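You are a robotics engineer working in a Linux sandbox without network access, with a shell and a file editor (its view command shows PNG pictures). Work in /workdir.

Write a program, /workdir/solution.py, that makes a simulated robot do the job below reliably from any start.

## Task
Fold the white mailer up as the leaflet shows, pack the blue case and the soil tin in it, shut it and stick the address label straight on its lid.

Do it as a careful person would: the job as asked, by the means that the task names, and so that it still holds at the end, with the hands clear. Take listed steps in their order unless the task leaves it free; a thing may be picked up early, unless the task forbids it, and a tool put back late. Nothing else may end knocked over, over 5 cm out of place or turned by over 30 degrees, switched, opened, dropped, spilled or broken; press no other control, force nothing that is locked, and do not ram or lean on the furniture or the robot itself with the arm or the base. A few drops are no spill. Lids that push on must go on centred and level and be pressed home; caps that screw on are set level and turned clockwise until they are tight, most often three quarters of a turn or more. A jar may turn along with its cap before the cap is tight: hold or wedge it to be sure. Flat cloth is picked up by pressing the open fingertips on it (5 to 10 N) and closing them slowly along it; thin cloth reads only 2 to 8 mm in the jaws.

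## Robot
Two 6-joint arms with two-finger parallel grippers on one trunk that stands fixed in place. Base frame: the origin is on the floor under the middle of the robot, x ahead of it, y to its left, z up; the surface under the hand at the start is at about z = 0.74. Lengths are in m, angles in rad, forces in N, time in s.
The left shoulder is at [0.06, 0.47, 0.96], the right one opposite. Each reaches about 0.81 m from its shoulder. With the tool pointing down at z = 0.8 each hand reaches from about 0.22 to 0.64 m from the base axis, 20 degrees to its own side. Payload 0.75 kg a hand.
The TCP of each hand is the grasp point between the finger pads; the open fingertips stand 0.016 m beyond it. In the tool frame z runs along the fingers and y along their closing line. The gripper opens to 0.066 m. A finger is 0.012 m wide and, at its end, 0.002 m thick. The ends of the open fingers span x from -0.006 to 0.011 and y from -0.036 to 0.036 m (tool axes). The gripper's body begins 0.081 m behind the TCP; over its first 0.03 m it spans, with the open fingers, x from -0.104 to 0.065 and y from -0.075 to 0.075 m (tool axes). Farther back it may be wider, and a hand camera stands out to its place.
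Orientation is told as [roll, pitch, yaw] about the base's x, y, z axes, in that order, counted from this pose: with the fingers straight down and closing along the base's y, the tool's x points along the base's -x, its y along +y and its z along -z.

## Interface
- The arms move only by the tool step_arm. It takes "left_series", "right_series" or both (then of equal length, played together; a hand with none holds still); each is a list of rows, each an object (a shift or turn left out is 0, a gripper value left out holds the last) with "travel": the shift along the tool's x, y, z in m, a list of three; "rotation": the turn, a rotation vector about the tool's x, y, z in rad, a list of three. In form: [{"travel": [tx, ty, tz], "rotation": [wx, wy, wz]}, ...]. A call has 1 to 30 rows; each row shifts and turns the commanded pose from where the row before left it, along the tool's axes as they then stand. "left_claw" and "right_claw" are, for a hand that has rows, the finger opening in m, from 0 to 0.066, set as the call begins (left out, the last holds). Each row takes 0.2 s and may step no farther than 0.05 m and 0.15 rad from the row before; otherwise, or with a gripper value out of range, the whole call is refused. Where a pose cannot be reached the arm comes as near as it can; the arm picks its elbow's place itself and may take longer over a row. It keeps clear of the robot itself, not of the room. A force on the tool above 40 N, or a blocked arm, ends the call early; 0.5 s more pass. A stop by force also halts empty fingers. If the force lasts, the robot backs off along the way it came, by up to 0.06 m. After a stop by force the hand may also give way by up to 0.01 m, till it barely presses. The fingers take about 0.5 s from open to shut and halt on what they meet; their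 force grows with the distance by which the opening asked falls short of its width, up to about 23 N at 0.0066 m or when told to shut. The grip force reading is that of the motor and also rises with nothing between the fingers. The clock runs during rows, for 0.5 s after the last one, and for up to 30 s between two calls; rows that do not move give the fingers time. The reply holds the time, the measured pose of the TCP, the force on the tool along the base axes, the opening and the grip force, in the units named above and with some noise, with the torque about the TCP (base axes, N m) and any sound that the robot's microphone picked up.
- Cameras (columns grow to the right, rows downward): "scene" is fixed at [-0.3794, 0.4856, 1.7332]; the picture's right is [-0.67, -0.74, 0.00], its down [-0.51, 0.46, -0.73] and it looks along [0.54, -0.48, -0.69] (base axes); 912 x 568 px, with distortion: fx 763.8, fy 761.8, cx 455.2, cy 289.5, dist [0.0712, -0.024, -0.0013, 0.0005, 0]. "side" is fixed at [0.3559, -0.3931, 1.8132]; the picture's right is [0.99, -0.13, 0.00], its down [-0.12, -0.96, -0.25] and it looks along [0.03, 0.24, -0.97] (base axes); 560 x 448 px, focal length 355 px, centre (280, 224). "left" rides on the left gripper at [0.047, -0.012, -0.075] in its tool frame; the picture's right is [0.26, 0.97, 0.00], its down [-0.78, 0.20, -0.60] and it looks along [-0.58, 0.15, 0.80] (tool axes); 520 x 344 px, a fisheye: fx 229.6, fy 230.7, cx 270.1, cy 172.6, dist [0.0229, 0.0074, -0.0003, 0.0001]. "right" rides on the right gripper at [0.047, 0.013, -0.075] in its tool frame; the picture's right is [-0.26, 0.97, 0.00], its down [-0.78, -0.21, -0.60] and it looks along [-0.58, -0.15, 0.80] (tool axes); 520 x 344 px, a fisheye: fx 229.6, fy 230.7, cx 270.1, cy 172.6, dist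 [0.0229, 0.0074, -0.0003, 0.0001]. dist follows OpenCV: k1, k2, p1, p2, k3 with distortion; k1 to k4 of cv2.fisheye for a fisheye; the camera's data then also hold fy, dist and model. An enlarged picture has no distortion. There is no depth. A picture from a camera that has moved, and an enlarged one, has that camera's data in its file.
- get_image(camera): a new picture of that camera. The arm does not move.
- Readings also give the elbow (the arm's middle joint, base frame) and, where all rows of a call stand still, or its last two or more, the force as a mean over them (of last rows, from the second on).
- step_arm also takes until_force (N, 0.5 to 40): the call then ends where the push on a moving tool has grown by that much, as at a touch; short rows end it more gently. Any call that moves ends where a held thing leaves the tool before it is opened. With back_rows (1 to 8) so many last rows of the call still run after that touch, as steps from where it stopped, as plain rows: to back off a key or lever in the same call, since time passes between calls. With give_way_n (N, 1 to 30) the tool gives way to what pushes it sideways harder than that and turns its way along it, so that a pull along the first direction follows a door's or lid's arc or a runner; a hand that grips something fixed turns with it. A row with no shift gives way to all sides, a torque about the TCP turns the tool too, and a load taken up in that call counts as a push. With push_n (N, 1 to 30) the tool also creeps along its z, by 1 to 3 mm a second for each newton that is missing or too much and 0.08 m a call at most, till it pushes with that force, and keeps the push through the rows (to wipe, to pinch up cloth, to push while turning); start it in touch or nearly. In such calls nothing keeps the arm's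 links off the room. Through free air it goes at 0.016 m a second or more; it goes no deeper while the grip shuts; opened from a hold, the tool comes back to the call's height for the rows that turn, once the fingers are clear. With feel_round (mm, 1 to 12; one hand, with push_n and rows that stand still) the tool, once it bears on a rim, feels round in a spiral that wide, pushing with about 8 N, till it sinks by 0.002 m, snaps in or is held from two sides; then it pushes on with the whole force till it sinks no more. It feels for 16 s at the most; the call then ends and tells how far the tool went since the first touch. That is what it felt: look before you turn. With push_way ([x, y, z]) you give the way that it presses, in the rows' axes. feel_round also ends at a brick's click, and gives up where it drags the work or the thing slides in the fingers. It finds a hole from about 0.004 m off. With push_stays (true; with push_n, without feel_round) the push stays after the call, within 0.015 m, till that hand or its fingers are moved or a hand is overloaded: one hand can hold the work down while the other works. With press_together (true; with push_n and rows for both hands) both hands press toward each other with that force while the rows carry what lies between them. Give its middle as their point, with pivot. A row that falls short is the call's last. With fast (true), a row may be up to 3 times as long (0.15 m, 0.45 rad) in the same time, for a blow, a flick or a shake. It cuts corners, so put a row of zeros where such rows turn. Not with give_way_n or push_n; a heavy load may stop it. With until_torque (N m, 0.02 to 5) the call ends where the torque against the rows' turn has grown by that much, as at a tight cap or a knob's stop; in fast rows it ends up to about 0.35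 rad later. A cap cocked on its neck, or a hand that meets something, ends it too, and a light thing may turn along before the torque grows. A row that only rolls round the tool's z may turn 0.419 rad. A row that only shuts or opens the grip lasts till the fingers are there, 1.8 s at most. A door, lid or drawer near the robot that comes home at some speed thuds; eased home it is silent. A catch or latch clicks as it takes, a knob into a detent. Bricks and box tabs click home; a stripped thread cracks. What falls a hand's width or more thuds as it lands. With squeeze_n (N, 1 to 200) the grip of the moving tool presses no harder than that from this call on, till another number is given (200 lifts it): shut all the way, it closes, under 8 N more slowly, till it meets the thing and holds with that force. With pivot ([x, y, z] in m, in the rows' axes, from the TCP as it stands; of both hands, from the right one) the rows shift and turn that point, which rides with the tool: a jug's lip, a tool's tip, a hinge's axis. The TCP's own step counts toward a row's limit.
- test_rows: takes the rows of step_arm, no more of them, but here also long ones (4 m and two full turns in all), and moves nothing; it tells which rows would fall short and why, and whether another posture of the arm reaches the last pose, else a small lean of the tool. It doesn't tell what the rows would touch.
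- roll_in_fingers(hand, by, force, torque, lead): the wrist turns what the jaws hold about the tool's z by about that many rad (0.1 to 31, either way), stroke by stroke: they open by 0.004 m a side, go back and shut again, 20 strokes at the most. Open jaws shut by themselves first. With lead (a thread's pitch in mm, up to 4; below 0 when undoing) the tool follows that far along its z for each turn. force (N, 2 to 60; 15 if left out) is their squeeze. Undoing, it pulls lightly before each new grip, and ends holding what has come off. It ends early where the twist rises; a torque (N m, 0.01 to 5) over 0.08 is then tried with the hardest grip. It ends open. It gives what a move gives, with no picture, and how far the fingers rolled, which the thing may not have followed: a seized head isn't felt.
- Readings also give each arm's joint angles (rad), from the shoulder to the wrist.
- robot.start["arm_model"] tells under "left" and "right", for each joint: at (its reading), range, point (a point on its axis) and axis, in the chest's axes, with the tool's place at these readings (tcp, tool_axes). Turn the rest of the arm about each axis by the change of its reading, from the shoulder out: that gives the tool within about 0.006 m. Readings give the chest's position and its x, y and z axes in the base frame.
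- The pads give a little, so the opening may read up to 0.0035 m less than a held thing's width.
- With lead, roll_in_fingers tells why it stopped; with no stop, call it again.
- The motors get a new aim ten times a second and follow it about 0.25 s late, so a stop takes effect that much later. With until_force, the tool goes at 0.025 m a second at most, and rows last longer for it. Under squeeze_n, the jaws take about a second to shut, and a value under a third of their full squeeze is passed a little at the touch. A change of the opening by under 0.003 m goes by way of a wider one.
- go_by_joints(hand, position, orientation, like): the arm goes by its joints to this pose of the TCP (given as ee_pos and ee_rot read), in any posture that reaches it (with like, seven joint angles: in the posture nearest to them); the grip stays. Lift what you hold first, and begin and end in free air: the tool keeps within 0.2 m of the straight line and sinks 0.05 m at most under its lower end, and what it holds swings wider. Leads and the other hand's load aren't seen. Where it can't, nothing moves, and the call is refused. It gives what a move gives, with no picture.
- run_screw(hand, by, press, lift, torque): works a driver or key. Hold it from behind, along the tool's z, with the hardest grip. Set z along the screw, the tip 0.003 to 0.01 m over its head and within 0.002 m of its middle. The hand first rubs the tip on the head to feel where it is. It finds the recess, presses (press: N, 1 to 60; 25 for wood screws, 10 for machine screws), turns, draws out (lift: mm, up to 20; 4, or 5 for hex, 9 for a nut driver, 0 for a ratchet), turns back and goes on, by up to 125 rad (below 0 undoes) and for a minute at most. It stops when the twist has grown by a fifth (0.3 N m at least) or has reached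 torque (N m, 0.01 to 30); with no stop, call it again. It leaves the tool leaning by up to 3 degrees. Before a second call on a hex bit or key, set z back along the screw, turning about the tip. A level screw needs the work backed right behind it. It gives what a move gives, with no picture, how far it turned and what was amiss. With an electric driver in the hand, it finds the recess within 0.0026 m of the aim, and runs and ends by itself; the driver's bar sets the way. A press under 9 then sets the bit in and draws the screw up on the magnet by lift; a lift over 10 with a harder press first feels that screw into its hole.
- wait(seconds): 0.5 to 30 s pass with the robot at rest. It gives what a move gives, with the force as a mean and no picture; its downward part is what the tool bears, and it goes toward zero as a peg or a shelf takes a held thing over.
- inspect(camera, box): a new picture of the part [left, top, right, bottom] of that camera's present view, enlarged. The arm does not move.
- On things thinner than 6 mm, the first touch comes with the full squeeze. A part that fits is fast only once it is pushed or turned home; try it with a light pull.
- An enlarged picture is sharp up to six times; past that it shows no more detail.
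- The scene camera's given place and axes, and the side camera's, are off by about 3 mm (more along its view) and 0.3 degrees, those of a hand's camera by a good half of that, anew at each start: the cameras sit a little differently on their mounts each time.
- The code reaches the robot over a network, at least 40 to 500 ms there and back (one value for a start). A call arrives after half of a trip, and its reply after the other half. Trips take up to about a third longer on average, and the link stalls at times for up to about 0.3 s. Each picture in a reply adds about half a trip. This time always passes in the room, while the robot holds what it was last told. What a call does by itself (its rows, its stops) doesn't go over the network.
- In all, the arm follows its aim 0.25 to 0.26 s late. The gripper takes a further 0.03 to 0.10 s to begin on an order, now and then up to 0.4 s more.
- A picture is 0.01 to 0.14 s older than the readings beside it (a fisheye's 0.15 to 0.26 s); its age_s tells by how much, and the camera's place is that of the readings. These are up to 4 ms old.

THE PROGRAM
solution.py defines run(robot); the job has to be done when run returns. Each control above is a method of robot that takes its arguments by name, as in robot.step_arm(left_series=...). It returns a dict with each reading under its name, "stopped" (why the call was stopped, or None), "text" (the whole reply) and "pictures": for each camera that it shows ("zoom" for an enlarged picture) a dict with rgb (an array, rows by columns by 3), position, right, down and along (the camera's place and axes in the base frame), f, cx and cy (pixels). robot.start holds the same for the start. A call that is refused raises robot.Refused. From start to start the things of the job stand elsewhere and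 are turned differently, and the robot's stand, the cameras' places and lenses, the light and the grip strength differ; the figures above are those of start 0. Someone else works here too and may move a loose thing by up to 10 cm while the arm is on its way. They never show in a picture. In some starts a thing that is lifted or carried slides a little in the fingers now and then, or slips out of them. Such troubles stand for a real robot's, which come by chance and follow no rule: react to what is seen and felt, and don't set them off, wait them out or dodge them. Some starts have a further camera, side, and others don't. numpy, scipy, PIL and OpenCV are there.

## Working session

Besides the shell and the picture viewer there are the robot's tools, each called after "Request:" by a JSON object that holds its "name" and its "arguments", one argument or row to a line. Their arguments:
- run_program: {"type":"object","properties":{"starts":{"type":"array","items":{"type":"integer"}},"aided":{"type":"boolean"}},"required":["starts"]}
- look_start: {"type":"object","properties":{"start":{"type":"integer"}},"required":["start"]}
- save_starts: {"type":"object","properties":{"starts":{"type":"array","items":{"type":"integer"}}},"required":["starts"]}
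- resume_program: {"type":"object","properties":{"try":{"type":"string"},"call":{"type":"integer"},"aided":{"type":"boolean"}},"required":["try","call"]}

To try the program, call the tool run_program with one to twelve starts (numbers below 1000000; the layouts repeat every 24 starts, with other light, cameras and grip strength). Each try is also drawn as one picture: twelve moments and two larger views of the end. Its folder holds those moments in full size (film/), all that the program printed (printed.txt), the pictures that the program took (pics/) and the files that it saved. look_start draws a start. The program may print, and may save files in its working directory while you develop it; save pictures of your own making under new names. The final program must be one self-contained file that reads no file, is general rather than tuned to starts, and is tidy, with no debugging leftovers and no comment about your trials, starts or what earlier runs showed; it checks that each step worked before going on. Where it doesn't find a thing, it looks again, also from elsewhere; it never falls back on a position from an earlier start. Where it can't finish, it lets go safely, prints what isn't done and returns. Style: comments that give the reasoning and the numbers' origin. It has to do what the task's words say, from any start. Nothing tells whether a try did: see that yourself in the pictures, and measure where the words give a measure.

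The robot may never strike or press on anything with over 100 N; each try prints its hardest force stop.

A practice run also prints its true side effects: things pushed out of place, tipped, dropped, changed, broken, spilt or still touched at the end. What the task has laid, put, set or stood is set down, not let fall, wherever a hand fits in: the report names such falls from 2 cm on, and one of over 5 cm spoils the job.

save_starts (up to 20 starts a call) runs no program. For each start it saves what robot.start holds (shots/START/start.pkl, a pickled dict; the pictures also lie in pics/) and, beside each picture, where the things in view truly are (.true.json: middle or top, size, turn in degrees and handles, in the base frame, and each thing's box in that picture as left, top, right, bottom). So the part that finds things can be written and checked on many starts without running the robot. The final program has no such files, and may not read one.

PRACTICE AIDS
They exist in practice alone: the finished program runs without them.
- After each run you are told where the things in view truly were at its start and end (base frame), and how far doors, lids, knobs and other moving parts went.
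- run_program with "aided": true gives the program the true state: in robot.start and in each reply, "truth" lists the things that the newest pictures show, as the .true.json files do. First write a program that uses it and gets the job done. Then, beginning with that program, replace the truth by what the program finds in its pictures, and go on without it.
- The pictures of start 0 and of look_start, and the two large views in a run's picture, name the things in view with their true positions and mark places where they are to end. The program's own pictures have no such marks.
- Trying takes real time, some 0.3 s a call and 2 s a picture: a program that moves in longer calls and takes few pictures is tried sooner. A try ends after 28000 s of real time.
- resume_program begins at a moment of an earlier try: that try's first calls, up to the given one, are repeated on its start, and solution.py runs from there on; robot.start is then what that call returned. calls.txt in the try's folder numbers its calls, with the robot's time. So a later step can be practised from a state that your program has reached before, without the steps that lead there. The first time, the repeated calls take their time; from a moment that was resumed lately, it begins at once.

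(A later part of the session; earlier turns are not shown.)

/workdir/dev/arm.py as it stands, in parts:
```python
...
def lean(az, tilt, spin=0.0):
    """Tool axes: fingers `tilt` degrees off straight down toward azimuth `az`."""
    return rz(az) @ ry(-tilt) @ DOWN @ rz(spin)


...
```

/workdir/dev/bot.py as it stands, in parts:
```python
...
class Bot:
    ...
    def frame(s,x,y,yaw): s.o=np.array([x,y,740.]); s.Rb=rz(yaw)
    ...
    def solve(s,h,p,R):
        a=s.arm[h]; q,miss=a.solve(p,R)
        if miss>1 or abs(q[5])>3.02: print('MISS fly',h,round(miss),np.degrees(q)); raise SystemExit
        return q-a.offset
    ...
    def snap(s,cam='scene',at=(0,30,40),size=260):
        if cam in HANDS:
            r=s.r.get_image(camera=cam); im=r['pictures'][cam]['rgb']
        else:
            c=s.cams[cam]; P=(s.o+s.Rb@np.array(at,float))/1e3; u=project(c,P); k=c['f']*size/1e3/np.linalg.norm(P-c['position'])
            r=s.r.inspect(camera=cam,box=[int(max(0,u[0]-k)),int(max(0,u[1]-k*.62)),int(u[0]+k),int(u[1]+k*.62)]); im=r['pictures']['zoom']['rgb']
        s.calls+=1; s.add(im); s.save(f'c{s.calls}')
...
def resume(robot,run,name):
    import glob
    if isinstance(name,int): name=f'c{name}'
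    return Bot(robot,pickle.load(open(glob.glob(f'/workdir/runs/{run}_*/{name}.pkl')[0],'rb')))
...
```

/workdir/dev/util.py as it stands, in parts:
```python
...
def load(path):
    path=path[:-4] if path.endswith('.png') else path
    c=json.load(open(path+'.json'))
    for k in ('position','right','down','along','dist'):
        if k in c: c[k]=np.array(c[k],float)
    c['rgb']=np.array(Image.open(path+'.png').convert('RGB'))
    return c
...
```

```bash
cd /workdir/dev; cat C.py fold.py seq.py
```

```text
from B import *
def state(b):
    if not getattr(b,'A',0): b.A=dict(FW=84,BW=84,ROW=90,LOW=90,RWT=80,LWT=80,RIW=100,LIW=100,RFE=90,LFE=90,RBE=90,LBE=90)
    for t in b.last.get('truth',[]):
        if 'now' in t: b.A[''.join(w[0] for w in t['name'].split()[2:]).upper()]=t['now']
    b.reframe()
def on(b,n,p,**k):
    R,t=geo.panels(dict(b.A,**k))[n][0]; return R@np.array(p,float)+t,R
def seat(b,h,y=-18):
    s=SG[h];P=lambda x,z:P3(b,h,s*x,y,z)
    b.go(**{h:P(89.5,72)},step=25); b.go(**{h:P(88,70)},claw={h:3},hold=1)
    b.go(**{h:P(88,60)},step=3,push={h:(0,0,-8)},hold=2); b.show('press',[h])
    b.go(**{h:P(88,80)},push={h:(0,0,0)})
def tuck(b,h='right',to=110,r=38,x=50,dwell=0):
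    s=SG[h]; b.skip=('TF',)
    def P(t,back=0):
        p,R=on(b,'TF',(s*(x+back),231.5+r,1.5),TF=t); return p,R@tool(-s*X,Z,-Y)
    b.fly(**{h:P(0,60)},claw={h:40}); b.go(**{h:P(0)},step=20); b.show('at',[h])
    b.go(**{h:P(0)},claw={h:0},hold=3); b.show('gripped',[h])
    for T in ((15,30),(45,60),(75,90),(100,to)):
        b.go(**{h:[P(t) for t in T]},step=12,rstep=.14); b.show('tw')
    b.go(**{h:[P(t) for t in np.linspace(to,.55*to,5)[1:]]},rstep=.14); setA(b,TF=.55*to)
    b.go(**{h:P(.55*to)},claw={h:24},hold=1); b.go(**{h:P(.55*to,70)}); b.skip=(); b.show('tucked')
def wing(b,h,r=42,u=56,tilt=25,dwell=3):
    s=SG[h]; n=h[0].upper()+'LW'; b.skip=(n,'L')
    Rl=on(b,'L',(0,0,0))[1]; R=Rl@tool(-s*X*np.cos(np.radians(tilt))-Y*np.sin(np.radians(tilt)),Z,Y); nrm=Rl@Z
    def W(t,r=r,off=0): return on(b,n,(s*(82.5+r),117+u,-off),**{n:t})[0]
    k={h:tipof(R,nrm,66)}
    b.fly(**{h:(W(0,r+50,15),R)},claw={h:66},pt=k); b.go(**{h:W(0,r,10)},pt=k); b.show('at',[h],k)
    for T in ((0,15,30),(45,60),(75,90),(105,120,135)):
        b.go(**{h:[W(t) for t in T]},pt=k,step=10); b.show('sweep',pt=k)
    for g,t in((50,142),(36,147),(24,155)):
        k={h:tipof(R,nrm,g)}; b.go(**{h:W(t)},pt=k,claw={h:g},hold=1); b.show('vee',pt=k)
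    p=on(b,'L',(s*42,117+u,4.5))[0]
    b.go(**{h:p},claw={h:0},hold=5*dwell,push={h:(0,0,-6)}); b.show('squeezed'); setA(b,**{n:172})
def unwing(b):
    P={h:b.tip(h,TIP,True) for h in HANDS}; nrm=on(b,'L',(0,0,0))[1]@Z
    b.go(**{h:P[h][0]+22*nrm for h in HANDS},claw={h:66 for h in HANDS},hold=2,push={h:(0,0,0) for h in HANDS}); setA(b,RLW=95,LLW=95)
    b.go(**{h:[P[h][0]*[0,1,1]+22*nrm+SG[h]*100*X,P[h][0]*[0,1,1]+22*nrm+SG[h]*150*X+30*Z] for h in HANDS},step=20); b.skip=(); b.show('wings')
def away(b,h): b.fly(**{h:((SG[h]*170,-18,130),pose(SG[h],0,5))})
WN={'right':'RLW','left':'LLW'}
def wgrip(b,h,t,back=0,l=41,r=37,u=75):
    s=SG[h];n=WN[h];p,R=on(b,n,(s*(82.5+r),117+u,1.5),**{n:t})
    R=R@tool(-Y*np.cos(np.radians(l))-s*X*np.sin(np.radians(l)),Z,-s*X); return p-back*R[:,2],R
def wtwist(b,to=108,rest=58):
    b.skip=('RLW','LLW')
    b.fly(**{h:wgrip(b,h,0,60) for h in HANDS},claw={h:40 for h in HANDS}); b.go(**{h:wgrip(b,h,0) for h in HANDS},step=20); b.show('at')
    b.go(**{h:wgrip(b,h,0) for h in HANDS},claw={h:0 for h in HANDS},hold=3); b.show('gripped')
    for h in ('right','left'):
        for T in ((15,30,45),(60,75,90),(100,to)):
            b.go(**{h:[wgrip(b,h,t) for t in T]},step=12,rstep=.14,hold=10*(T[-1]==to)); b.show('tw')
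        b.go(**{h:[wgrip(b,h,t) for t in np.linspace(to,rest,5)[1:]]},rstep=.14); setA(b,**{WN[h]:rest})
    b.go(**{h:wgrip(b,h,rest) for h in HANDS},claw={h:24 for h in HANDS},hold=1); b.go(**{h:wgrip(b,h,rest,60) for h in HANDS}); b.skip=(); b.show('twisted')
def wvee(b,r=30,u=62,tilt=25,dwell=3,rest=58,yaw=12):
    b.skip=('RLW','LLW','L'); Rl=on(b,'L',(0,0,0))[1]; nrm=Rl@Z
    RR=lambda h,yaw:Rl@ry(SG[h]*yaw)@tool(-SG[h]*X*np.cos(np.radians(tilt))-Y*np.sin(np.radians(tilt)),Z,Y)
    R={h:RR(h,yaw) for h in HANDS}
    def W(h,t,off=0): return on(b,WN[h],(SG[h]*(82.5+r),117+u,-off),**{WN[h]:t})[0]
    K=lambda g:{h:tipof(R[h],nrm,g) for h in HANDS}; k=K(42)
    if hasattr(b,'dry'): print([(h,b.Rb.T@b.Rb@R[h][:,2]) for h in HANDS])
    b.fly(**{h:(W(h,rest)+SG[h]*45*X+15*Z,R[h]) for h in HANDS},claw={h:42 for h in HANDS},pt=k)
    b.go(**{h:W(h,rest)+SG[h]*10*X for h in HANDS},pt=k); b.show('at',pt=k)
    for T in ((rest,75,90),(105,),(120,)):
        b.go(**{h:[W(h,t) for t in T] for h in HANDS},pt=k,step=8,push={h:-SG[h]*X*6*(T[-1]-55)/80 for h in HANDS},ramp=True); b.show('sweep',pt=k)
    for g,t,f in((30,130,5),(22,142,3)):
        k=K(g); b.go(**{h:(W(h,t),RR(h,yaw/2)) for h in HANDS},pt=k,claw={h:g for h in HANDS},hold=1,push={h:-SG[h]*f*X for h in HANDS},ramp=True); b.show('vee',pt=k)
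    b.go(**{h:(on(b,'L',(SG[h]*52,117+u,4.5))[0],RR(h,0)) for h in HANDS},claw={h:0 for h in HANDS},hold=5*dwell,push={h:(0,0,0) for h in HANDS}); b.show('squeezed')
    unwing(b)
def wv1(b,h,r=30,u=62,tilt=25,dwell=3,rest=58,yaw=12):
    b.skip=('RLW','LLW','L'); Rl=on(b,'L',(0,0,0))[1]; nrm=Rl@Z; o=OTHER[h]; s=SG[h]; n=WN[h]
    RR=lambda yaw:Rl@ry(s*yaw)@tool(-s*X*np.cos(np.radians(tilt))-Y*np.sin(np.radians(tilt)),Z,Y)
    R=RR(yaw); W=lambda t:on(b,n,(s*(82.5+r),117+u,0),**{n:t})[0]
    K=lambda g:{h:tipof(R,nrm,g)}; k=K(42); ps=lambda f:{h:-s*X*f,o:s*X*f*.8}
    b.fly(**{h:(W(rest)+s*45*X+15*Z,R)},claw={h:42},pt=k)
    b.go(**{h:W(rest)+s*10*X},pt=k); b.show('at',pt=k)
    for T in ((rest,75,90),(105,),(120,)):
        b.go(**{h:[W(t) for t in T],o:stay(b,o)},pt=k,step=8,push=ps(6*(T[-1]-55)/80),ramp=True); b.show('sweep',pt=k)
    for g,t,f in((30,130,5),(22,142,3)):
        k=K(g); b.go(**{h:(W(t),RR(yaw/2)),o:stay(b,o)},pt=k,claw={h:g},hold=1,push=ps(f),ramp=True); b.show('vee',pt=k)
    b.go(**{h:(on(b,'L',(s*52,117+u,4.5))[0],RR(0)),o:stay(b,o)},claw={h:0},hold=5*dwell,push=ps(0)); b.show('squeezed')
def steer(b,L,T,L0,r=40,x=-15,kl=.33,kt=.33):
    p,R=on(b,'TF',(x,231.5+r,0),L=L,TF=T); A=[on(b,'L',(0,117,1.5),L=L)[0],on(b,'TF',(0,231.5,1.5),L=L,TF=T)[0]]
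    M=np.array([kl*np.radians(min(L-L0,9+.42*L))*.6,kt*np.radians(T-53)])*1e3
    f=np.linalg.solve([[-(p-a)[2],(p-a)[1]] for a in A],M)
    return p,np.r_[0,f],-R[:,2]
def shut(b):
    h,o='right','left'; b.skip=('TF',); RR=lambda f:pose(1,22-f*.4,f); L0=b.A['L']
    lid=lambda L,u=25,off=0:on(b,'L',(-32,117+u,-off),L=L)[0]; Rl=lambda a:tool((.72,-.2,-.66),(0,-.85,.5),Z)
    p,_,n=steer(b,L0,53,L0)
    b.fly(right=(p+40*Z,RR(5)),left=(lid(L0)+[-20,25,50],Rl(6)),claw={h:0,o:0})
    b.go(right=p+8*Z,left=lid(L0,off=8),learn=True); b.show('at')
    def to(path,f,N):
        F=steer(b,*path[-1],L0)[1]; L=path[-1][0]
        b.go(right=[(steer(b,L,T,L0)[0]+2*steer(b,L,T,L0)[2],RR(f)) for L,T in path],left=[(lid(l,off=5),Rl(max(0,6-f/3))) for l,_ in path],step=6,push=dict(right=F,left=N*on(b,'L',(0,0,0),L=L)[1]@Z-N*.3*Y),ramp=True); setA(b,L=L,TF=path[-1][1]); b.show(f'{path[-1]} {F.round()}')
    to([(L0,53),(L0+8,62),(L0+14,75)],10,1); to([(48,88),(54,97)],18,3); to([(62,101)],25,4); to([(70,101)],25,5); to([(76,100)],25,5)
    p=stay(b,h); b.go(right=[p-15*Y+3*Z,p-35*Y+25*Z],left=lid(80),push={h:(0,0,0),o:(0,-2,-12)},ramp=True,step=8); b.show('let go')
    p=on(b,'L',(15,215,0),L=94)[0]; b.go(right=[(p+70*Z-30*Y,RR(10)),p+50*Z]); b.go(right=p,step=8,push={h:(0,0,-8)},ramp=True,hold=3); setA(b,L=96,TF=88); b.show('home')
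    b.go(left=stay(b,o)+[-60,0,80],push={o:(0,0,0)}); b.go(right=p+60*Z,push={h:(0,0,0)},step=6,hold=5); b.show('free')
if __name__=='__main__':
    b=Dry(392,-9,-92);state(b);away(b,'left');away(b,'right');b.acc=None;b.A.update(TF=53,L=27,RLW=95,LLW=95)
    shut(b)
from bot import *
SG={'right':1,'left':-1}; OTHER={'right':'left','left':'right'}
class Dry(Bot):
    """no robot: prints clearances of every move"""
    def __init__(s,x,y,yaw):
        class R: start=pickle.load(open('/workdir/shots/14/start.pkl','rb'))
        Bot.__init__(s,R); s.frame(x,y,yaw); s.A={}; s.dry=True; s.acc=None
    def save(s,n): pass
    def reframe(s,*a): pass
    def check(s,Q,claw): pass
    def snap(s,*a,**k): pass
    def play(s,Q,claw={},learn=False,kw={}):
        if s.acc is None: s.acc=dict(hh=99,el=180,w5=180,w6=0,x=999,hit={})
        c=s.acc
        for h,g in claw.items(): s.arm[h].claw=s.arm[h].gap=g
        for i in range(len(next(iter(Q.values())))):
            C={}
            for h,a in s.arm.items():
                if h in Q: a.q=Q[h][i].copy(); a.goal=a.q.copy()
                p,R=s.tip(h,np.zeros(3)); C[h]=geo.cloud(p,R,a.claw)
                if h in Q and hasattr(s,'sweep'): s.sweep.append(C[h])
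                if h in Q:
                    d=np.degrees(a.q); c['el']=min(c['el'],d[2]);c['w5']=min(c['w5'],abs(d[4]));c['w6']=max(c['w6'],abs(d[5]),abs(d[3]))
                    c['x']=min(c['x'],geo.cloud(*a.pose(),a.claw)[:,0].min())
                pn=geo.panels(s.A)
                for k,P in geo.parts(a.claw).items():
                    P=p+P@R.T
                    if k[0]=='f': P=P[((P-p)@R)[:,2]<4]
                    else: c['hit'][h[0]+' low']=min(c['hit'].get(h[0]+' low',999),P[:,2].min())
                    if P[:,2].min()>240: continue
                    for n,x in pn.items():
                        if n in getattr(s,'skip',()): continue
                        d=geo.sdist(x,P).min()
                        if d<5: kk=f'{h[0]} {k}-{n}'; c['hit'][kk]=min(c['hit'].get(kk,9),d)
            c['hh']=min(c['hh'],cKDTree(C['left']).query(C['right'],distance_upper_bound=99)[0].min())
    def show(s,tag='',*a,**k):
        if s.acc: c=s.acc; print(tag,' '.join(f'{k}={v:.0f}' for k,v in c.items() if k!='hit'),'|',', '.join(f'{k} {v:.0f}' for k,v in c['hit'].items() if ('low' not in k or v<45) and not (k[2]=='f' and k[-2:] in ('FE','OW','WT','IW'))))
        s.acc=None
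def corner(R,toward,gap):
    """lower corner of the fingertip that lies toward a direction"""
    p=tipof(R,toward,gap); p[0]=2.5-6*np.clip(R[2,0]/.1,-1,1); return p
def FLAP(n):
    s=1 if n[0]=='R' else -1
    if n=='FW': return np.array([-42,-59,1.5]),-Y,58.3
    if n=='TF': return np.array([48,231.5,1.5]),Y,53.
    x,y,L={'FE':(90,-82,56.3),'BE':(90,82,56.3),'IW':(158,0,58.),'LW':(82.5,183,50.)}[n[1:]]
    return np.array([s*x,y,1.5]),s*X,L
ZT={'right':3.7,'left':2.8}
def upright(out,big,tilt=0,twist=0,toward=None):
    """closing line along out; tilt>0: body leans outward; twist: body leans along the hinge toward `toward`"""
    ax=np.cross(out,Z); w=np.cross(Z,toward)*np.radians(twist) if twist else np.zeros(3)
    return turn(-ax*np.radians(tilt))@turn(w)@tool(-Z,out,big)
def lift(b,h,n,*a):
    for dt in(0,-.7,.7,-1.4):
        if lift1(b,h,n,*a,dt=dt): return
        b.reframe()
    raise SystemExit
def lift1(b,h,n,big,toward,tw0=0,tw1=0,angle=36,dt=0):
    c,out,L=FLAP(n); gap=min(66,L+11); t0=np.degrees(2.8/(gap+2))+dt; H=[h]
    R0=upright(out,big,t0,tw0,toward); hi={h:corner(R0,-out,gap)}; p=c+out*(L-gap+3); p[2]=ZT[h]
    b.go(**{h:[(p+65*Z,R0),p+25*Z]},claw={h:gap},pt=hi,push={h:(0,0,0)})
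    b.go(**{h:p+4*Z},pt=hi,step=12)
    b.go(**{h:p},pt=hi,step=2,push={h:(0,0,-11)},hold=1)
    hi={h:corner(R0,-out,gap-9)};dry=hasattr(b,'dry')
    b.go(**{h:p},pt=hi,step=2,claw={h:gap-(9 if dry else 26)},hold=4,kw={'squeeze_n':6.5}); g=b.arm[h].gap
    b.arm[h].claw=g
    b.go(**{h:(p,upright(out,big,t0-angle,tw1,toward))},pt=hi,rstep=.1); b.show(f'up {n} g{g:.1f}',H,hi); ok=b.arm[h].gap>gap-20
    p,R=b.tip(h,TIP,True)
    b.go(**{h:p+3*Z},push={h:(0,0,0)},claw={h:min(66,b.arm[h].gap+8)},hold=1,kw={'squeeze_n':200})
    b.go(**{h:[p+3*Z-25*R[:,2]+10*Z,(p+55*Z,R0)]},step=15)
    if hasattr(b,'dry'): b.A[n]=12
    return ok
def hold(b,h,p,az,tilt,flip=0,gap=40,F=10,up=70):
    R=lean(az,tilt,flip); k={h:corner(R,R[:,1],gap)*[1,0,1]}; p=np.array([*p,ZT[h]])
    b.go(**{h:[(p+up*Z,R),p+8*Z]},claw={h:gap},pt=k,push={h:(0,0,0)})
    b.go(**{h:p},pt=k,step=4,push={h:(0,0,-F)},hold=1)
def unhold(b,h,to=None,up=70):
    p=b.tip(h,TIP,True)[0]
    b.go(**{h:[p+10*Z,p+up*Z]+([to] if to else [])},push={h:(0,0,0)})
def fold(b,h,n,big,toward,tw=0,to=172,dwell=0,t1=25,rest=88):
    c,out,L=FLAP(n); H=[h]; gap=50; r=L-9
    Rr=lambda t:upright(out,big,t,tw,toward); R=Rr(10); lo={h:corner(R,out,gap)}; e=c+out*(L+7); e[2]=ZT[h]-2
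    b.skip=(n,)
    b.go(**{h:[(e+65*Z,R),e+8*Z]},claw={h:gap},pt=lo,push={h:(0,0,0)})
    b.go(**{h:e+Z*.5},pt=lo,step=4,hold=1)
    b.go(**{h:[c+out*(L-3)+Z*.5]+arc(c,out,L-4,4,45)+arc(c,out,r,45,80)},pt=lo,step=9)
    P=arc(c,out,r,80,to); lo={h:corner(R,out,26)}
    b.go(**{h:[P[0],P[0]]+[(p,Rr(10+(t1-10)*(i+1)/len(P))) for i,p in enumerate(P)]},pt=lo,step=12,hold=dwell*5,claw={h:26}); b.show('fold '+n,H,lo)
    P=arc(c,out,r+3,to,80)
    b.go(**{h:P+[P[-1]+25*Z+10*out]},pt=lo,step=20)
    if hasattr(b,'dry'): b.A[n]=rest
    b.skip=()
def drag(b,x,y,yaw):
    for k in range(3):
        y0=np.degrees(np.arctan2(b.Rb[1,0],b.Rb[0,0])); g=1 if hasattr(b,'dry') else 1.25
        if abs(yaw-y0)<2 and np.hypot(x-b.o[0],y-b.o[1])<7: return
        drag1(b,b.o[0]+g*(x-b.o[0]),b.o[1]+g*(y-b.o[1]),y0+g*(yaw-y0))
def drag1(b,x,y,yaw,d=138,F=5):
    y0=np.degrees(np.arctan2(b.Rb[1,0],b.Rb[0,0])); Q=rz(yaw-y0); t=b.Rb.T@(np.array([x,y,740.])-b.o)
    R={h:lean(90+SG[h]*60,10) for h in HANDS}; k={h:corner(R[h],R[h][:,1],24)*[1,0,1] for h in HANDS}
    if abs(yaw-y0)>.1: pass
    p={h:np.array([SG[h]*d,0,ZT[h]]) for h in HANDS}; D={h:Q@p[h]+t-p[h] for h in HANDS}
    b.go(**{h:[(p[h]+75*Z+SG[h]*15*X,R[h]),p[h]+8*Z] for h in HANDS},claw={h:24 for h in HANDS},push={h:(0,0,0) for h in HANDS},pt=k)
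    b.go(**p,step=4,push={h:(0,0,-F) for h in HANDS},hold=1,pt=k)
    b.go(**{h:(p[h]+D[h],Q@R[h]) for h in HANDS},step=8,rstep=.06,push={h:D[h]/max(np.linalg.norm(D[h]),5)*3-F*Z for h in HANDS},hold=1,pt=k); b.show('drag',pt=k)
    b.go(**{h:[p[h]+D[h]+10*Z,p[h]+D[h]+75*Z+SG[h]*15*X] for h in HANDS},push={h:(0,0,0) for h in HANDS},pt=k)
    if hasattr(b,'dry'): b.frame(x,y,yaw)
    b.reframe()
def curl(b,h,dwell=3):
    s=SG[h];out=s*X;n=h[0].upper()+'IW';b.skip=(n,);H=[h]
    R=upright(out,Y,10);lo={h:corner(R,out,50)};P=lambda *a:[np.array([s*x,0,z+ZT[h]-3.]) for x,z in a]
    b.go(**{h:[(P((223,66))[0],R)]+P((223,9))},claw={h:50},pt=lo,push={h:(0,0,0)})
    b.go(**{h:P((223,1.5))},pt=lo,step=4,hold=1)
    b.go(**{h:P((213,2),(205,18),(196,30))},pt=lo,step=9);b.show('c1',H,lo)
    b.go(**{h:[(P((180,26))[0],upright(out,Y,3)),(P((160,20))[0],upright(out,Y,-12))]},pt=lo,step=9,hold=3);b.show('c2',H,lo)
    b.go(**{h:[(P((148,52))[0],upright(out,Y,0))]},pt=lo,step=12);b.show('c2b',H,lo)
    lo={h:corner(R,out,26)};p=P((148,52),(148,52),(124,68),(112,55))
    b.go(**{h:[(q,upright(out,Y,t)) for q,t in zip(p,(0,0,5,10))]},pt=lo,step=12,claw={h:26});b.show('c3',H,lo)
    b.go(**{h:P((108,35),(110,13))},pt=lo,step=12,hold=dwell*5);b.show('c4',H,lo)
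    b.go(**{h:P((108,40),(125,75),(150,110))},pt=lo,step=20);b.show('c5',H,lo)
    b.skip=()
from fold import *
def park(b,h,y=20): b.go(**{h:((SG[h]*200,y,140),upright(SG[h]*X,Y,20))},step=45)
def parks(b,y=20): b.go(**{h:((SG[h]*200,y,140),upright(SG[h]*X,Y,20)) for h in HANDS},step=45)
def part1(b):
    parks(b); drag(b,310,-12,-106); parks(b); b.show('dragged')
    lift(b,'right','TF',-X,X,10,10); b.reframe()
    lift(b,'right','RLW',Y,-Y,10,28,31); b.reframe()
    lift(b,'right','RBE',Y,-Y,0,12); b.reframe(); park(b,'right',100)
    hold(b,'left',(-55,145),0,27,180); b.reframe()
    fold(b,'right','TF',-X,X,28,t1=15,dwell=1)
    fold(b,'right','RLW',Y,-Y,5,dwell=1)
    unhold(b,'left',up=15);hold(b,'left',(-55,88),0,27,180,up=15); b.reframe()
    fold(b,'right','RBE',Y,-Y,0,to=155)
    unhold(b,'left'); park(b,'right'); b.show('end')
def part2(b):
    drag(b,303,-8,-79); park(b,'right'); b.show('dragged')
    lift(b,'left','LLW',Y,-Y,10,28,31); b.reframe()
    lift(b,'left','LBE',Y,-Y,0,12); b.reframe(); park(b,'left',100)
    hold(b,'right',(25,150),180,27,180); b.reframe()
    fold(b,'left','LLW',Y,-Y,0,dwell=1,t1=33)
    unhold(b,'right',up=15);hold(b,'right',(27,85),180,27,180,up=15); b.reframe()
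    fold(b,'left','LBE',Y,-Y,0,to=155)
    unhold(b,'right'); park(b,'right'); b.show('end')
def part3(b):
    drag(b,350,-15,-90); parks(b);b.show('dragged')
    for h,S,x in(('right','R',-55),('left','L',27)):
        s=SG[h];o=OTHER[h]
        lift(b,h,S+'FE',Y,-Y); b.reframe()
        lift(b,h,S+'IW',Y,-Y); b.reframe(); park(b,h)
        hold(b,o,(x,-86),90-s*90,27,180); b.reframe()
        fold(b,h,S+'FE',Y,-Y,0,to=155);park(b,h)
        unhold(b,o,up=15);hold(b,o,(x if s>0 else 45,0),90-s*90,27,180,up=15); b.reframe()
        curl(b,h)
        unhold(b,o);park(b,h);park(b,o)
if __name__=='__main__':
    b=Dry(324,5,-89);part1(b);part2(b);part3(b)
```

```bash
cd /workdir/dev; cat util.py fit0.py kin0.py; ls ../runs | tail -30; ls ../shots/14 ../shots/14/pics
```

```text
import json, numpy as np, cv2
from PIL import Image
def load(path):
    path=path[:-4] if path.endswith('.png') else path
    c=json.load(open(path+'.json'))
    for k in ('position','right','down','along','dist'):
        if k in c: c[k]=np.array(c[k],float)
    c['rgb']=np.array(Image.open(path+'.png').convert('RGB'))
    return c
def project(c,P):
    P=np.asarray(P,float)-c['position']
    x=P@c['right'];y=P@c['down'];z=P@c['along']
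    f=c['f'];fy=c.get('fy',f);m=c.get('model')
    if m=='fisheye':
        r=np.hypot(x,y)+1e-12;th=np.arctan2(r,z);k=c['dist']
        td=th*(1+k[0]*th**2+k[1]*th**4+k[2]*th**6+k[3]*th**8)
        u=x/r*td;v=y/r*td
    else:
        u=x/z;v=y/z
        if m=='radial':
            k1,k2,p1,p2,k3=c['dist'];r2=u*u+v*v;g=1+k1*r2+k2*r2**2+k3*r2**3
            u,v=u*g+2*p1*u*v+p2*(r2+2*u*u),v*g+p1*(r2+2*v*v)+2*p2*u*v
    return np.stack([f*u+c['cx'],fy*v+c['cy']],-1)
def rectify(c,o,ex,ey,xr,yr,res):
    xs=np.arange(xr[0],xr[1],res);ys=np.arange(yr[1],yr[0],-res)
    X,Y=np.meshgrid(xs,ys)
    P=np.asarray(o)+X[...,None]*np.asarray(ex)+Y[...,None]*np.asarray(ey)
    uv=project(c,P).astype(np.float32)
    return cv2.remap(c['rgb'],uv[...,0],uv[...,1],cv2.INTER_LINEAR)
import sys; sys.path.insert(0,'/workdir/dev')
from util import *
from lib0 import *
from scipy.optimize import least_squares
from scipy.ndimage import map_coordinates
HALF=[(0,284.5),(56.5,284.5),(65,282.8),(72,278),(76.8,271),(78.5,262.5),(78.5,233),(83.5,233),(83.5,225.5),(132.5,208.5),(132.5,168.5),(127,159),(121,149),(114,140),(107,132),(99,126),(92,122),(83.5,120),None,
 (91.5,115.3),(121,113.5),(146.3,99.3),(146.3,66),None,(153.3,60.8),(153.3,57),(216,53.8),(216,43),None,(216,19),(216,-19),None,(216,-43),(216,-53.8),(153.3,-57),(153.3,-60.8),None,
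 (146.3,-66),(146.3,-99.3),(121,-113.5),(91.5,-115.3),None,(91.5,-117.3),(11,-117.3)]
def samples(step=6):
    P=[];N=[]
    for sg in(1,-1):
        for a,b in zip(HALF,HALF[1:]):
            if a is None or b is None: continue
            a=np.array(a,float);b=np.array(b,float);L=np.linalg.norm(b-a)
            if L<7: continue
            t=(b-a)/L;n=np.array([-t[1],t[0]]);k=max(1,int(L/step))
            for i in range(k):
                q=a+(b-a)*(i+.5)/k;P.append([sg*q[0],q[1],0]);N.append([sg*n[0],n[1],0])
    return np.array(P)/1e3,np.array(N,float)
def moved(c,x):
    d=dict(c);Q=expm(x[3:]);d['position']=c['position']+x[:3]
    for k in('right','down','along'): d[k]=Q@c[k]
    return d
def fitcam(c,o,yaw,draw=None):
    P,N=samples();Rz=expm([0,0,yaw]);P=P@Rz.T+o;N=N@Rz.T
    rgb=c['rgb'].astype(np.float32);W=cv2.GaussianBlur(rgb[...,0],(0,0),.7)
    x=np.zeros(6)
    for rng in(25,14,8,4,3):
        d=moved(c,x);u=project(d,P);n=project(d,P+N*1e-3)-u
        T=np.c_[-N[:,1],N[:,0],N[:,2]];t=project(d,P+T*1e-3)-u;t/=np.linalg.norm(t,axis=1)[:,None]
        m=np.c_[t[:,1],-t[:,0]];m*=np.sign((m*n).sum(1))[:,None]
        s=np.arange(-rng-4,rng+4.01,.25);q=u[:,None]+s[None,:,None]*m[:,None]
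        prof=map_coordinates(W,[q[...,1],q[...,0]],order=1,cval=np.nan)
        g=prof[:,:-8]-prof[:,8:];g=np.nan_to_num(g);g[:,:12]=0;g[:,-12:]=0
        i=g.argmax(1);e=u+s[i+4][:,None]*m;out=e+4*m
        col=np.stack([map_coordinates(rgb[...,k],[out[:,1],out[:,0]],order=1) for k in range(3)],1)
        ok=(g.max(1)>25)&(col[:,1]>col[:,0]*1.08)&(col[:,1]>45)&((P-d['position'])@d['along']>0.01)
        f=lambda x:((project(moved(c,x),P[ok])-e[ok])*m[ok]).sum(1)
        r=least_squares(lambda x:np.r_[f(x),x[:3]/.03,x[3:]/.15],x,loss='cauchy',f_scale=max(.5,rng/6),x_scale=[.01]*3+[.03]*3);x=r.x
    res=f(x)
    if draw:
        im=cv2.resize(c['rgb'],None,fx=2,fy=2)
        for a in project(c,P): cv2.circle(im,tuple((a*2+.5).astype(int).tolist()),1,(0,0,255),-1)
        for a,k in zip(project(moved(c,x),P),ok): cv2.circle(im,tuple((a*2+.5).astype(int).tolist()),2,(255,0,0) if k else (255,255,0),-1)
        Image.fromarray(im).save(draw)
    return x,ok.sum(),np.median(abs(res))
if __name__=='__main__':
    st,log=pickle.load(open(sys.argv[1],'rb'));o=[float(sys.argv[2]),float(sys.argv[3]),.743];yaw=np.radians(float(sys.argv[4]))
    out=[]
    for k,e in enumerate(log):
        h=e['h'];c=e['img']['pictures'][h]
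        x,n,r=fitcam(c,o,yaw,f'/tmp/f{k}.png')
        p=np.array(e['img'][h+'_ee_pos'] if h+'_ee_pos' in e['img'] else e['last'][h+'_ee_pos'])
        dt=x[:3]+(expm(x[3:])-np.eye(3))@(p-c['position'])
        R=rpy2R(e['last'][h+'_ee_rot'])
        print(k,h,n,round(r,2),'dTCP',np.round(dt*1e3,1),'drot',np.round(np.degrees(x[3:]),1),'in tool',np.round(R.T@dt*1e3,1),np.round(np.degrees(R.T@x[3:]),1))
        out.append((h,e['last'][h+'_joint angles'],p,R,dt,x[3:],n,r))
    pickle.dump((st['arm_model'],out),open(sys.argv[1].replace('log','fit'),'wb'))
import sys; sys.path.insert(0,'/workdir/dev')
from lib0 import *
from scipy.optimize import least_squares
J=[0,1,3,4,5,6]
def fk(m,q,full=False):
    R=np.eye(3);t=np.zeros(3);ax=[];pt=[]
    for j,qq in zip(J,q):
        a=np.array(m['axis'][j]);a/=np.linalg.norm(a);c=np.array(m['point'][j]);Q=expm(a*(qq-m['at'][j]))
        ax.append(R@a);pt.append(R@c+t+[0,0,.96])
        t=t+R@(c-Q@c);R=R@Q
    U,_,V=np.linalg.svd(np.array(m['tool_axes']).T)
    out=R@np.array(m['tcp'])+t+[0,0,.96],R@U@V
    return out+(np.array(ax),np.array(pt)) if full else out
if __name__=='__main__':
    M,out=pickle.load(open(sys.argv[1],'rb'))
    np.set_printoptions(suppress=True,linewidth=200)
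    for h in('left','right'):
        D=[e for e in out if e[0]==h and e[6]>70];m=M[h]
        print('fk err',np.round([np.abs(fk(m,np.array(e[1])[J])[0]-e[2]).max()*1e3 for e in D],1))
        for mode in(0,1,2,3):
            def f(x):
                r=[]
                for _,q,p,R,dt,dw,n,_ in D:
                    q=np.array(q)[J];p0,R0_,ax,pt=fk(m,q,True)
                    d=x[:6].copy()
                    if mode>=2:
                        g=np.array([0,0,-1.]);com=[(pt[2],.6),(pt[4],.5),((p0+pt[4])/2,.8)]
                        tq=np.array([sum(w*np.cross(c-pt[j],g)@ax[j] for c,w in com[max(0,min(j-1,2)):]) for j in range(6)])
                        d+=x[12:18]*tq
                    p1,R1=fk(m,q+d)
                    if mode>=1: p1=p1+R1@x[6:9];R1=R1@expm(x[9:12])
                    if mode>=3: p1=p1+x[18:21]
                    r.append(np.r_[(p1-p0-dt)*1e3,np.degrees(rv(R1@R0_.T)-dw)*3])
                return np.array(r)
            x=least_squares(lambda x:np.r_[f(x).ravel(),x[:6],x[6:9]*300,x[9:12]*200,x[12:18]*5,x[18:]*100],np.zeros(21)).x
            r=f(x);print(h,mode,'off',np.round(np.degrees(x[:6]),2),'tool',np.round(x[6:9]*1e3,1),np.round(np.degrees(x[9:12]),2),'sag',np.round(x[12:18],3),np.round(x[18:]*1e3,1),'rms',np.round(r.std(0)/[1,1,1,3,3,3],2))
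        print(np.round(r/[1,1,1,3,3,3],1))
042_start14
043_start14
044_start14
045_start14
046_start0
046_start1
046_start14
046_start2
046_start3
046_start4
047_start14
048_start14
049_start14
050_start14
051_start14
052_start14
053_start14
054_start14
055_start14
056_start14
057_start14
058_start14
059_start14
060_start14
061_start14
062_start14
063_start14
064_start14
065_start14
066_start14
../shots/14:
pics
start.pkl

../shots/14/pics:
000_left.json
000_left.png
000_left.true.json
000_right.json
000_right.png
000_right.true.json
000_scene.json
000_scene.png
000_scene.true.json
000_side.json
000_side.png
000_side.true.json
```

View /workdir/shots/14/pics/000_scene.png

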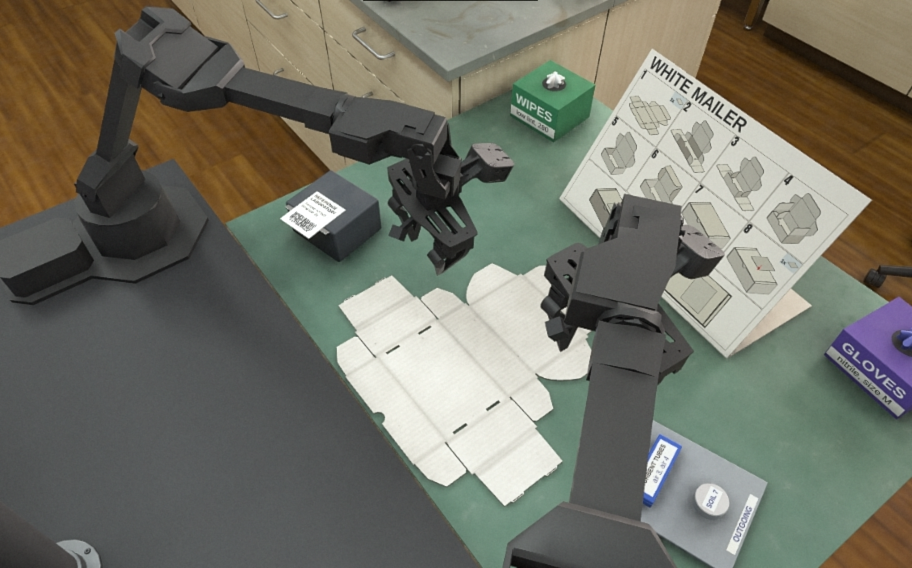

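View /workdir/shots/14/pics/000_side.png

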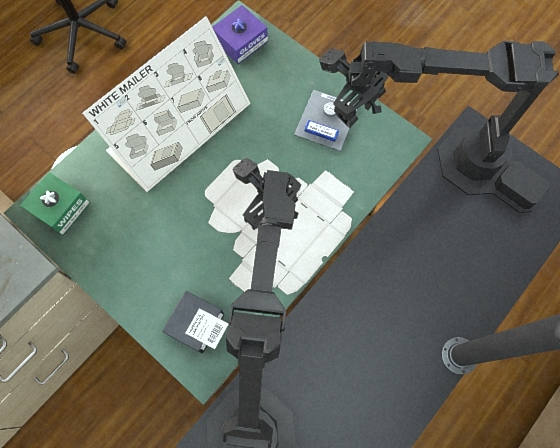

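```bash
cd /workdir; python -c "
import json
for t in json.load(open('shots/14/pics/000_side.true.json')): print(t)
" | cut -c1-420; ls runs/066_start14 runs/066_start14/pics runs/066_start14/film| head -60
```

```text
time_s
things
runs/066_start14:
c251.pkl
c252.pkl
c253.pkl
c254.pkl
c255.pkl
c256.pkl
c257.pkl
c258.pkl
c259.pkl
c260.pkl
c261.pkl
c262.pkl
c263.pkl
c264.pkl
c265.pkl
calls.txt
film
film.png
pics
printed.txt
solution.py

runs/066_start14/film:
00_478s.png
01_478s.png
02_478s.png
03_505s.png
04_505s.png
05_505s.png
06_505s.png
07_505s.png
08_505s.png
09_527s.png
10_527s.png
11_527s.png

runs/066_start14/pics:
326_zoom.json
326_zoom.png
327_zoom.json
327_zoom.png
```

```bash
cd /workdir; python -c "
import json
for t in json.load(open('shots/14/pics/000_side.true.json'))['things']:
    if 'white mailer ' not in t['name']: print(t)
" | cut -c1-600; cat runs/066_start14/printed.txt | tail -30; cat runs/066_start14/calls.txt | tail -5
```

```text
{'name': 'white mailer', 'centre': [0.324, 0.005, 0.741], 'size': [0.186, 0.118, 0.003], 'yaw': -89.0, 'tilt': 0, 'foot_top_z': [0.74, 0.743], 'box': [276, 199, 330, 272]}
{'name': 'blue case', 'centre': [0.468, -0.297, 0.757], 'size': [0.1, 0.034, 0.018], 'yaw': 19.0, 'tilt': 0, 'foot_top_z': [0.748, 0.766], 'box': [304, 120, 339, 142]}
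{'name': 'soil tin', 'centre': [0.494, -0.37, 0.757], 'size': [0.044, 0.044, 0.018], 'yaw': 19.0, 'tilt': 0, 'foot_top_z': [0.748, 0.766], 'box': [323, 102, 336, 117]}
{'name': 'address label', 'centre': [0.312, 0.359, 0.815], 'size': [0.07, 0.085, 0.0], 'yaw': -76.0, 'tilt': 0, 'foot_top_z': [0.814, 0.816], 'box': [186, 309, 228, 349]}
251 t499.4 rest | l [-149  55 153] e[2 2 3] F[-1 2 -1] g0.0 | r [46 24 217] e[1 1 -6] F[-5 1 0] g0.0 || box[0 0 1]-108 TF=54 LLW=103 RLW=97 L=22
253 t505.7 at | l [-30 68 87] e[2 0 1] F[0 0 1] g0.0 | r [-14  2 192] e[1 5 -1] F[0 0 1] g0.0 || box[0 0 1]-108 TF=54 L=22 LLW=103 BW=84 RLW=97
254 t508.6 (36.5, 75) [0. 2. -3.] | l [-34 58 80] e[-2 -1 -4] F[1 7 -1] g0.0 | r [-13 -24 148] e[2 8 -3] F[0 -2 4] g0.0 || box[0 -1 1]-107 TF=80 L=38 LLW=103 BW=84 RLW=97
255 t511.1 (54, 97) [0. 5. -3.] | l [-35 54 81] e[-3 2 0] F[0 9 3] g0.0 | r [-13 -33 102] e[2 12 -4] F[-1 -4 3] g0.0 || box[0 0 1]-108 TF=116 L=47 LLW=103 BW=84 RLW=97
256 t512.3 (62, 101) [0. 6. -3.] | l [-36 51 80] e[-4 2 1] F[1 10 4] g0.0 | r [-14 -38 87] e[1 10 -2] F[5 -6 2] g0.0 || box[0 0 1]-108 TF=116 L=54 LLW=103 BW=84 RLW=97
257 t513.5 (70, 101) [0. 7. -2.] | l [-37 49 76] e[-5 3 0] F[0 6 6] g0.0 | r [-13 -38 68] e[2 12 -4] F[1 -6 2] g0.0 || box[3 5 1]-104 TF=116 L=66 LLW=103 BW=84 RLW=97
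258 t514.8 (76, 100) [0. 7. -1.] | l [-37 46 73] e[-5 2 -1] F[3 8 5] g0.0 | r [-11 -39 55] e[4 14 -6] F[2 -5 0] g0.0 || box[3 6 1]-103 TF=116 L=76 LLW=103 BW=84 RLW=97
259 t516.6 let go | l [-33 34 62] e[-1 -8 -5] F[0 2 20] g0.0 | r [-13 -84 77] e[2 4 -8] F[0 0 -2] g0.0 || box[2 6 1]-103 L=99 LLW=103 BW=84 TF=85 RLW=97
261 t521.1 home | l [-33 34 62] e[-1 -8 -5] F[0 2 21] g0.0 | r [20 -29 58] e[5 3 -7] F[4 -1 12] g0.0 || box[2 6 1]-103 TF=85 L=99 LLW=103 BW=84
263 t526.4 free | l [-95 39 144] e[-3 -3 -4] F[0 3 -1] g0.0 | r [15 -30 121] e[0 2 -4] F[-1 0 -2] g0.0 || box[2 6 1]-103 L=98 TF=80 LLW=103 RLW=97
261 521.1 s step_arm
262 522.8 s step_arm
263 526.4 s step_arm
264 526.5 s inspect
265 526.8 s inspect
```

```bash
cd /workdir; python -c "
import json,numpy as np
for s in range(24):
    T={}
    for c in ('side','scene','left','right'):
        for t in json.load(open(f'shots/{s}/pics/000_{c}.true.json'))['things']: T[t['name']]=t
    o=f'{s:2d}'
    for n,t in T.items():
        if 'white mailer ' in n: continue
        p=t.get('centre') or t.get('top') or t.get('middle')
        o+=f' | {n[:9]} {p[0]*1e3:.0f},{p[1]*1e3:.0f},{t.get(\"yaw\",0):.0f}'
    print(o)
"
```

```text
 0 | white mai 439,-110,46 | blue case 405,-456,-154 | soil tin 371,-386,-154 | address l 311,242,-68 | outgoing  384,-413,-154
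 1 | white mai 341,-37,-111 | blue case 585,-362,-108 | soil tin 511,-339,-108 | address l 329,293,-81 | label fee 369,299,-81
 2 | white mai 312,-183,-88 | blue case 510,-519,-162 | soil tin 486,-445,-162 | address l 337,205,-96 | label fee 378,201,-96
 3 | white mai 341,-35,-88 | blue case 560,-356,145 | soil tin 605,-292,145 | address l 365,363,-86
 4 | white mai 388,128,-88 | blue case 563,-176,39 | soil tin 612,-237,39 | address l 352,433,-61 | label fee 387,453,-61
 5 | white mai 269,-142,-84 | blue case 432,-366,40 | soil tin 483,-426,40 | address l 299,265,-96 | outgoing  463,-403,40
 6 | white mai 351,-84,-96 | blue case 528,-396,166 | soil tin 547,-320,166 | address l 388,290,-115 | outgoing  539,-349,166
 7 | white mai 323,-4,-65 | blue case 386,-299,-1 | soil tin 384,-377,-1 | address l 308,358,-107 | outgoing  385,-347,-1 | label fee 346,346,-107
 8 | white mai 387,-114,-110 | blue case 442,-445,85 | soil tin 520,-452,85 | address l 350,249,-93
 9 | white mai 374,-111,-127 | blue case 466,-488,-141 | soil tin 417,-427,-141 | address l 344,252,-60 | outgoing  436,-451,-141
10 | white mai 341,10,-82 | blue case 556,-223,84 | soil tin 634,-232,84 | address l 399,421,-98
11 | white mai 365,-39,-108 | blue case 546,-345,-122 | soil tin 479,-304,-122 | address l 405,376,-104
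12 | white mai 407,-28,160 | blue case 292,-422,96 | soil tin 369,-414,96 | address l 301,312,-89 | outgoing  339,-417,96
13 | white mai 303,80,-92 | blue case 457,-148,87 | soil tin 535,-152,87 | address l 306,436,-78
14 | white mai 324,5,-89 | blue case 468,-297,19 | soil tin 494,-370,19 | address l 312,359,-76
15 | white mai 391,154,-76 | blue case 595,-245,-58 | soil tin 529,-286,-58 | address l 310,457,-70 | label fee 348,471,-70
16 | white mai 481,73,81 | blue case 359,-322,69 | soil tin 432,-350,69 | address l 369,362,-111 | outgoing  404,-339,69
17 | white mai 307,-110,-64 | blue case 544,-471,-123 | soil tin 478,-429,-123 | address l 301,206,-92 | label fee 341,205,-92
18 | white mai 365,-123,-95 | blue case 630,-351,-78 | soil tin 554,-367,-78 | address l 343,223,-56 | label fee 377,246,-56
19 | white mai 366,-39,-83 | blue case 550,-398,179 | soil tin 551,-320,179 | address l 305,348,-96 | outgoing  550,-350,179
20 | white mai 340,-15,-93 | blue case 450,-315,-54 | soil tin 387,-361,-54 | address l 348,336,-101 | outgoing  412,-343,-54
21 | white mai 364,9,-115 | blue case 373,-302,12 | soil tin 389,-379,12 | address l 338,349,-111
22 | white mai 337,-50,-67 | blue case 542,-293,175 | soil tin 548,-215,175 | address l 344,325,-90 | outgoing  545,-245,175
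23 | white mai 322,-27,-114 | blue case 395,-430,-140 | soil tin 345,-370,-140 | address l 321,286,-75 | outgoing  365,-393,-140 | label fee 360,296,-75
```

```bash
cd /workdir; cat > solution.py <<'E'
from sys import path; path.insert(0,'/workdir/dev')
from C import *
def run(robot):
    b=resume(robot,'066',263); b.skip=()
    for t in b.last['truth']:
        if 'mailer ' not in t['name']: print(t)
    b.frame(0,0,0); print(b.tip('left'))
    # look at the label from above and from the side
    b.fly(left=((330,300,190),lean(100,10,0)),claw={'left':66})
    b.snap('left'); b.snap('scene',at=(320,360,70),size=110); b.snap('side',at=(320,360,70),size=110)
    b.fly(left=((290,220,110),lean(90,65,0)))
    b.snap('left')
    r=robot.inspect(camera='left',box=[170,60,370,260]); b.add(r['pictures']['zoom']['rgb'])
    for t in r['truth']:
        if 'mailer ' not in t['name']: print(t)
E
cat > /tmp/t.py <<'E'
import sys; sys.path.insert(0,'/workdir/dev')
from C import *
b=Dry(0,0,0)
for p,R in (((330,300,190),lean(100,10,0)),((290,220,110),lean(90,65,0)),((290,220,110),lean(60,65,0)),((250,250,110),lean(60,65,0))):
    q,m=b.arm['left'].solve(np.array(p)+[0,0,740]-R@TIP,R); print(np.degrees(q),m)
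E
python /tmp/t.py
```

```text
[ 36.5   1.4 111.3  -7.1  74.7 138.8] 0.00019623032281533746
[ 62.6  46.8  79.8 -26.9 113.2 156.3] 0.000196234040046734
[ 72.4  37.9  98.3 -42.4  96.7 149. ] 0.00014014860155135396
[ 76.6  33.  108.7 -38.7  94.3 154.7] 0.00013153431583203787
```

Request:
{"name": "resume_program", "arguments": {
  "try": "066_start14",
  "call": 263,
  "aided": true
}}

```text
start 14: the program ran to its end; ended at 533 s after 4 calls; force stops 0; side effects: none; picture: runs/067_start14/film.png
truly, at the start (base frame, m): white mailer middle [0.324, 0.005, 0.741], turned -89.0 degrees; blue case middle [0.468, -0.297, 0.757], turned 19.0 degrees; white mailer inside top [0.328, 0.005, 0.743], turned -89.0 degrees; soil tin middle [0.494, -0.37, 0.757], turned 19.0 degrees; address label middle [0.312, 0.359, 0.815], turned -76.0 degrees; white mailer left outer wall middle [0.322, 0.127, 0.741], turned to -0.0 degrees (shut 90.0, open 0.0); white mailer left back ear middle [0.409, 0.122, 0.741], turned to 0.0 degrees (shut 90.0, open 0.0); white mailer back wall middle [0.412, 0.006, 0.741], turned to -0.0 degrees (shut 90.0, open 0.0); white mailer left wall top middle [0.322, 0.16, 0.741], turned to 0.0 degrees (shut 90.0, open 0.0); white mailer left front ear middle [0.235, 0.12, 0.741], turned to -0.0 degrees (shut 90.0, open 0.0); white mailer front wall middle [0.236, 0.003, 0.741], turned to 0.0 degrees (shut 90.0, open 0.0); white mailer left inner wall middle [0.321, 0.191, 0.741], turned to 0.0 degrees (shut 90.0, open 0.0); white mailer left lid wing middle [0.498, 0.111, 0.741], turned to 0.0 degrees (shut 90.0, open 0.0); white mailer lid middle [0.498, 0.007, 0.741], turned to -0.0 degrees (shut 90.0, open 0.0);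 white mailer right outer wall middle [0.325, -0.118, 0.741], turned to -0.0 degrees (shut 90.0, open 0.0); white mailer right back ear middle [0.412, -0.11, 0.741], turned to 0.0 degrees (shut 90.0, open 0.0)
truly, at the end (base frame, m): white mailer middle [0.358, 0.026, 0.741], turned -103.0 degrees; blue case middle [0.468, -0.297, 0.757], turned 19.0 degrees; white mailer inside top [0.362, 0.025, 0.743], turned -103.0 degrees; soil tin middle [0.494, -0.37, 0.757], turned 19.0 degrees; address label middle [0.312, 0.359, 0.815], turned -76.0 degrees; white mailer lid middle [0.366, 0.024, 0.797], turned to 98.5 degrees (shut 90.0, open 0.0); white mailer tuck flap middle [0.306, 0.038, 0.77], turned to 79.8 degrees (shut 90.0, open 0.0); white mailer front wall middle [0.297, 0.04, 0.77], turned to 83.4 degrees (shut 90.0, open 0.0); white mailer right wall top middle [0.337, -0.062, 0.8], turned to 79.5 degrees (shut 90.0, open 0.0); white mailer right front ear middle [0.302, -0.053, 0.772], turned to 89.5 degrees (shut 90.0, open 0.0); white mailer right lid wing middle [0.347, -0.053, 0.776], turned to 97.2 degrees (shut 90.0, open 0.0); white mailer right inner wall middle [0.338, -0.058, 0.772], turned to 99.6 degrees (shut 90.0, open 0.0); white mailer left wall top middle [0.378, 0.114, 0.8], turned to 79.9 degrees (shut 90.0, open 0.0); white mailer right outer wall middle [0.336, -0.065, 0.771], turned to 89.5 degrees (shut 90.0, open 0.0); white mailer left lid wing middle [0.383, 0.099, 0.776], turned to 103.1 degrees (shut 90.0, open 0.0); white mailer left front ear middle [0.343, 0.122, 0.772], turned to 89.5 degrees (shut 90.0, open 0.0)
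truly, parts that move: white mailer left outer wall turns from 90 (shut) to 0 (open) degrees: -0 at the start, -0 to 89.5 on the way, 89.5 at the end; white mailer left back ear turns from 90 (shut) to 0 (open) degrees: 0 at the start, 0 to 89.5 on the way, 89.5 at the end; white mailer back wall turns from 90 (shut) to 0 (open) degrees: -0 at the start, -0 to 83.6 on the way, 83.5 at the end; white mailer left wall top turns from 90 (shut) to 0 (open) degrees: 0 at the start, 0 to 80 on the way, 79.9 at the end; white mailer left front ear turns from 90 (shut) to 0 (open) degrees: -0 at the start, -0 to 89.5 on the way, 89.5 at the end; white mailer front wall turns from 90 (shut) to 0 (open) degrees: 0 at the start, 0 to 83.8 on the way, 83.4 at the end; white mailer left inner wall turns from 90 (shut) to 0 (open) degrees: 0 at the start, 0 to 99.2 on the way, 99.2 at the end; white mailer left lid wing turns from 90 (shut) to 0 (open) degrees: 0 at the start, 0 to 103.3 on the way, 103.1 at the end
{'name': 'white mailer', 'centre': [0.358, 0.026, 0.741], 'size': [0.186, 0.118, 0.003], 'yaw': -103.0, 'tilt': 0, 'foot_top_z': [0.74, 0.743]}
{'name': 'blue case', 'centre': [0.468, -0.297, 0.757], 'size': [0.1, 0.034, 0.018], 'yaw': 19.0, 'tilt': 0, 'foot_top_z': [0.748, 0.766]}
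{'name': 'soil tin', 'centre': [0.494, -0.37, 0.757], 'size': [0.044, 0.044, 0.018], 'yaw': 19.0, 'tilt': 0, 'foot_top_z': [0.748, 0.766]}
{'name': 'address label', 'centre': [0.312, 0.359, 0.815], 'size': [0.07, 0.085, 0.0], 'yaw': -76.0, 'tilt': 0, 'foot_top_z': [0.814, 0.816]}
(array([419.3, 108.8, 143.7]), array([[-0.1,  0.9, -0.4],
       [ 0.8, -0.2, -0.6],
       [-0.6, -0.4, -0.7]]))
  !! hands 0 table 89
```

```bash
cd /workdir; cat > solution.py <<'E'
from sys import path; path.insert(0,'/workdir/dev')
from C import *
def run(robot):
    b=resume(robot,'066',263); b.skip=()
    b.frame(0,0,0)
    b.fly(right=((360,-200,150),lean(90,5,90)))
    b.fly(left=((330,300,190),lean(100,10,0)),claw={'left':66})
    b.snap('left'); b.snap('scene',at=(320,360,70),size=110); b.snap('side',at=(320,360,70),size=110)
    b.fly(left=((290,260,100),lean(70,65,0)))
    b.snap('left')
    r=robot.inspect(camera='left',box=[170,60,370,260]); b.add(r['pictures']['zoom']['rgb'])
    for t in r['truth']:
        if 'mailer ' not in t['name']: print(t)
E

```

```text
(no output)
```

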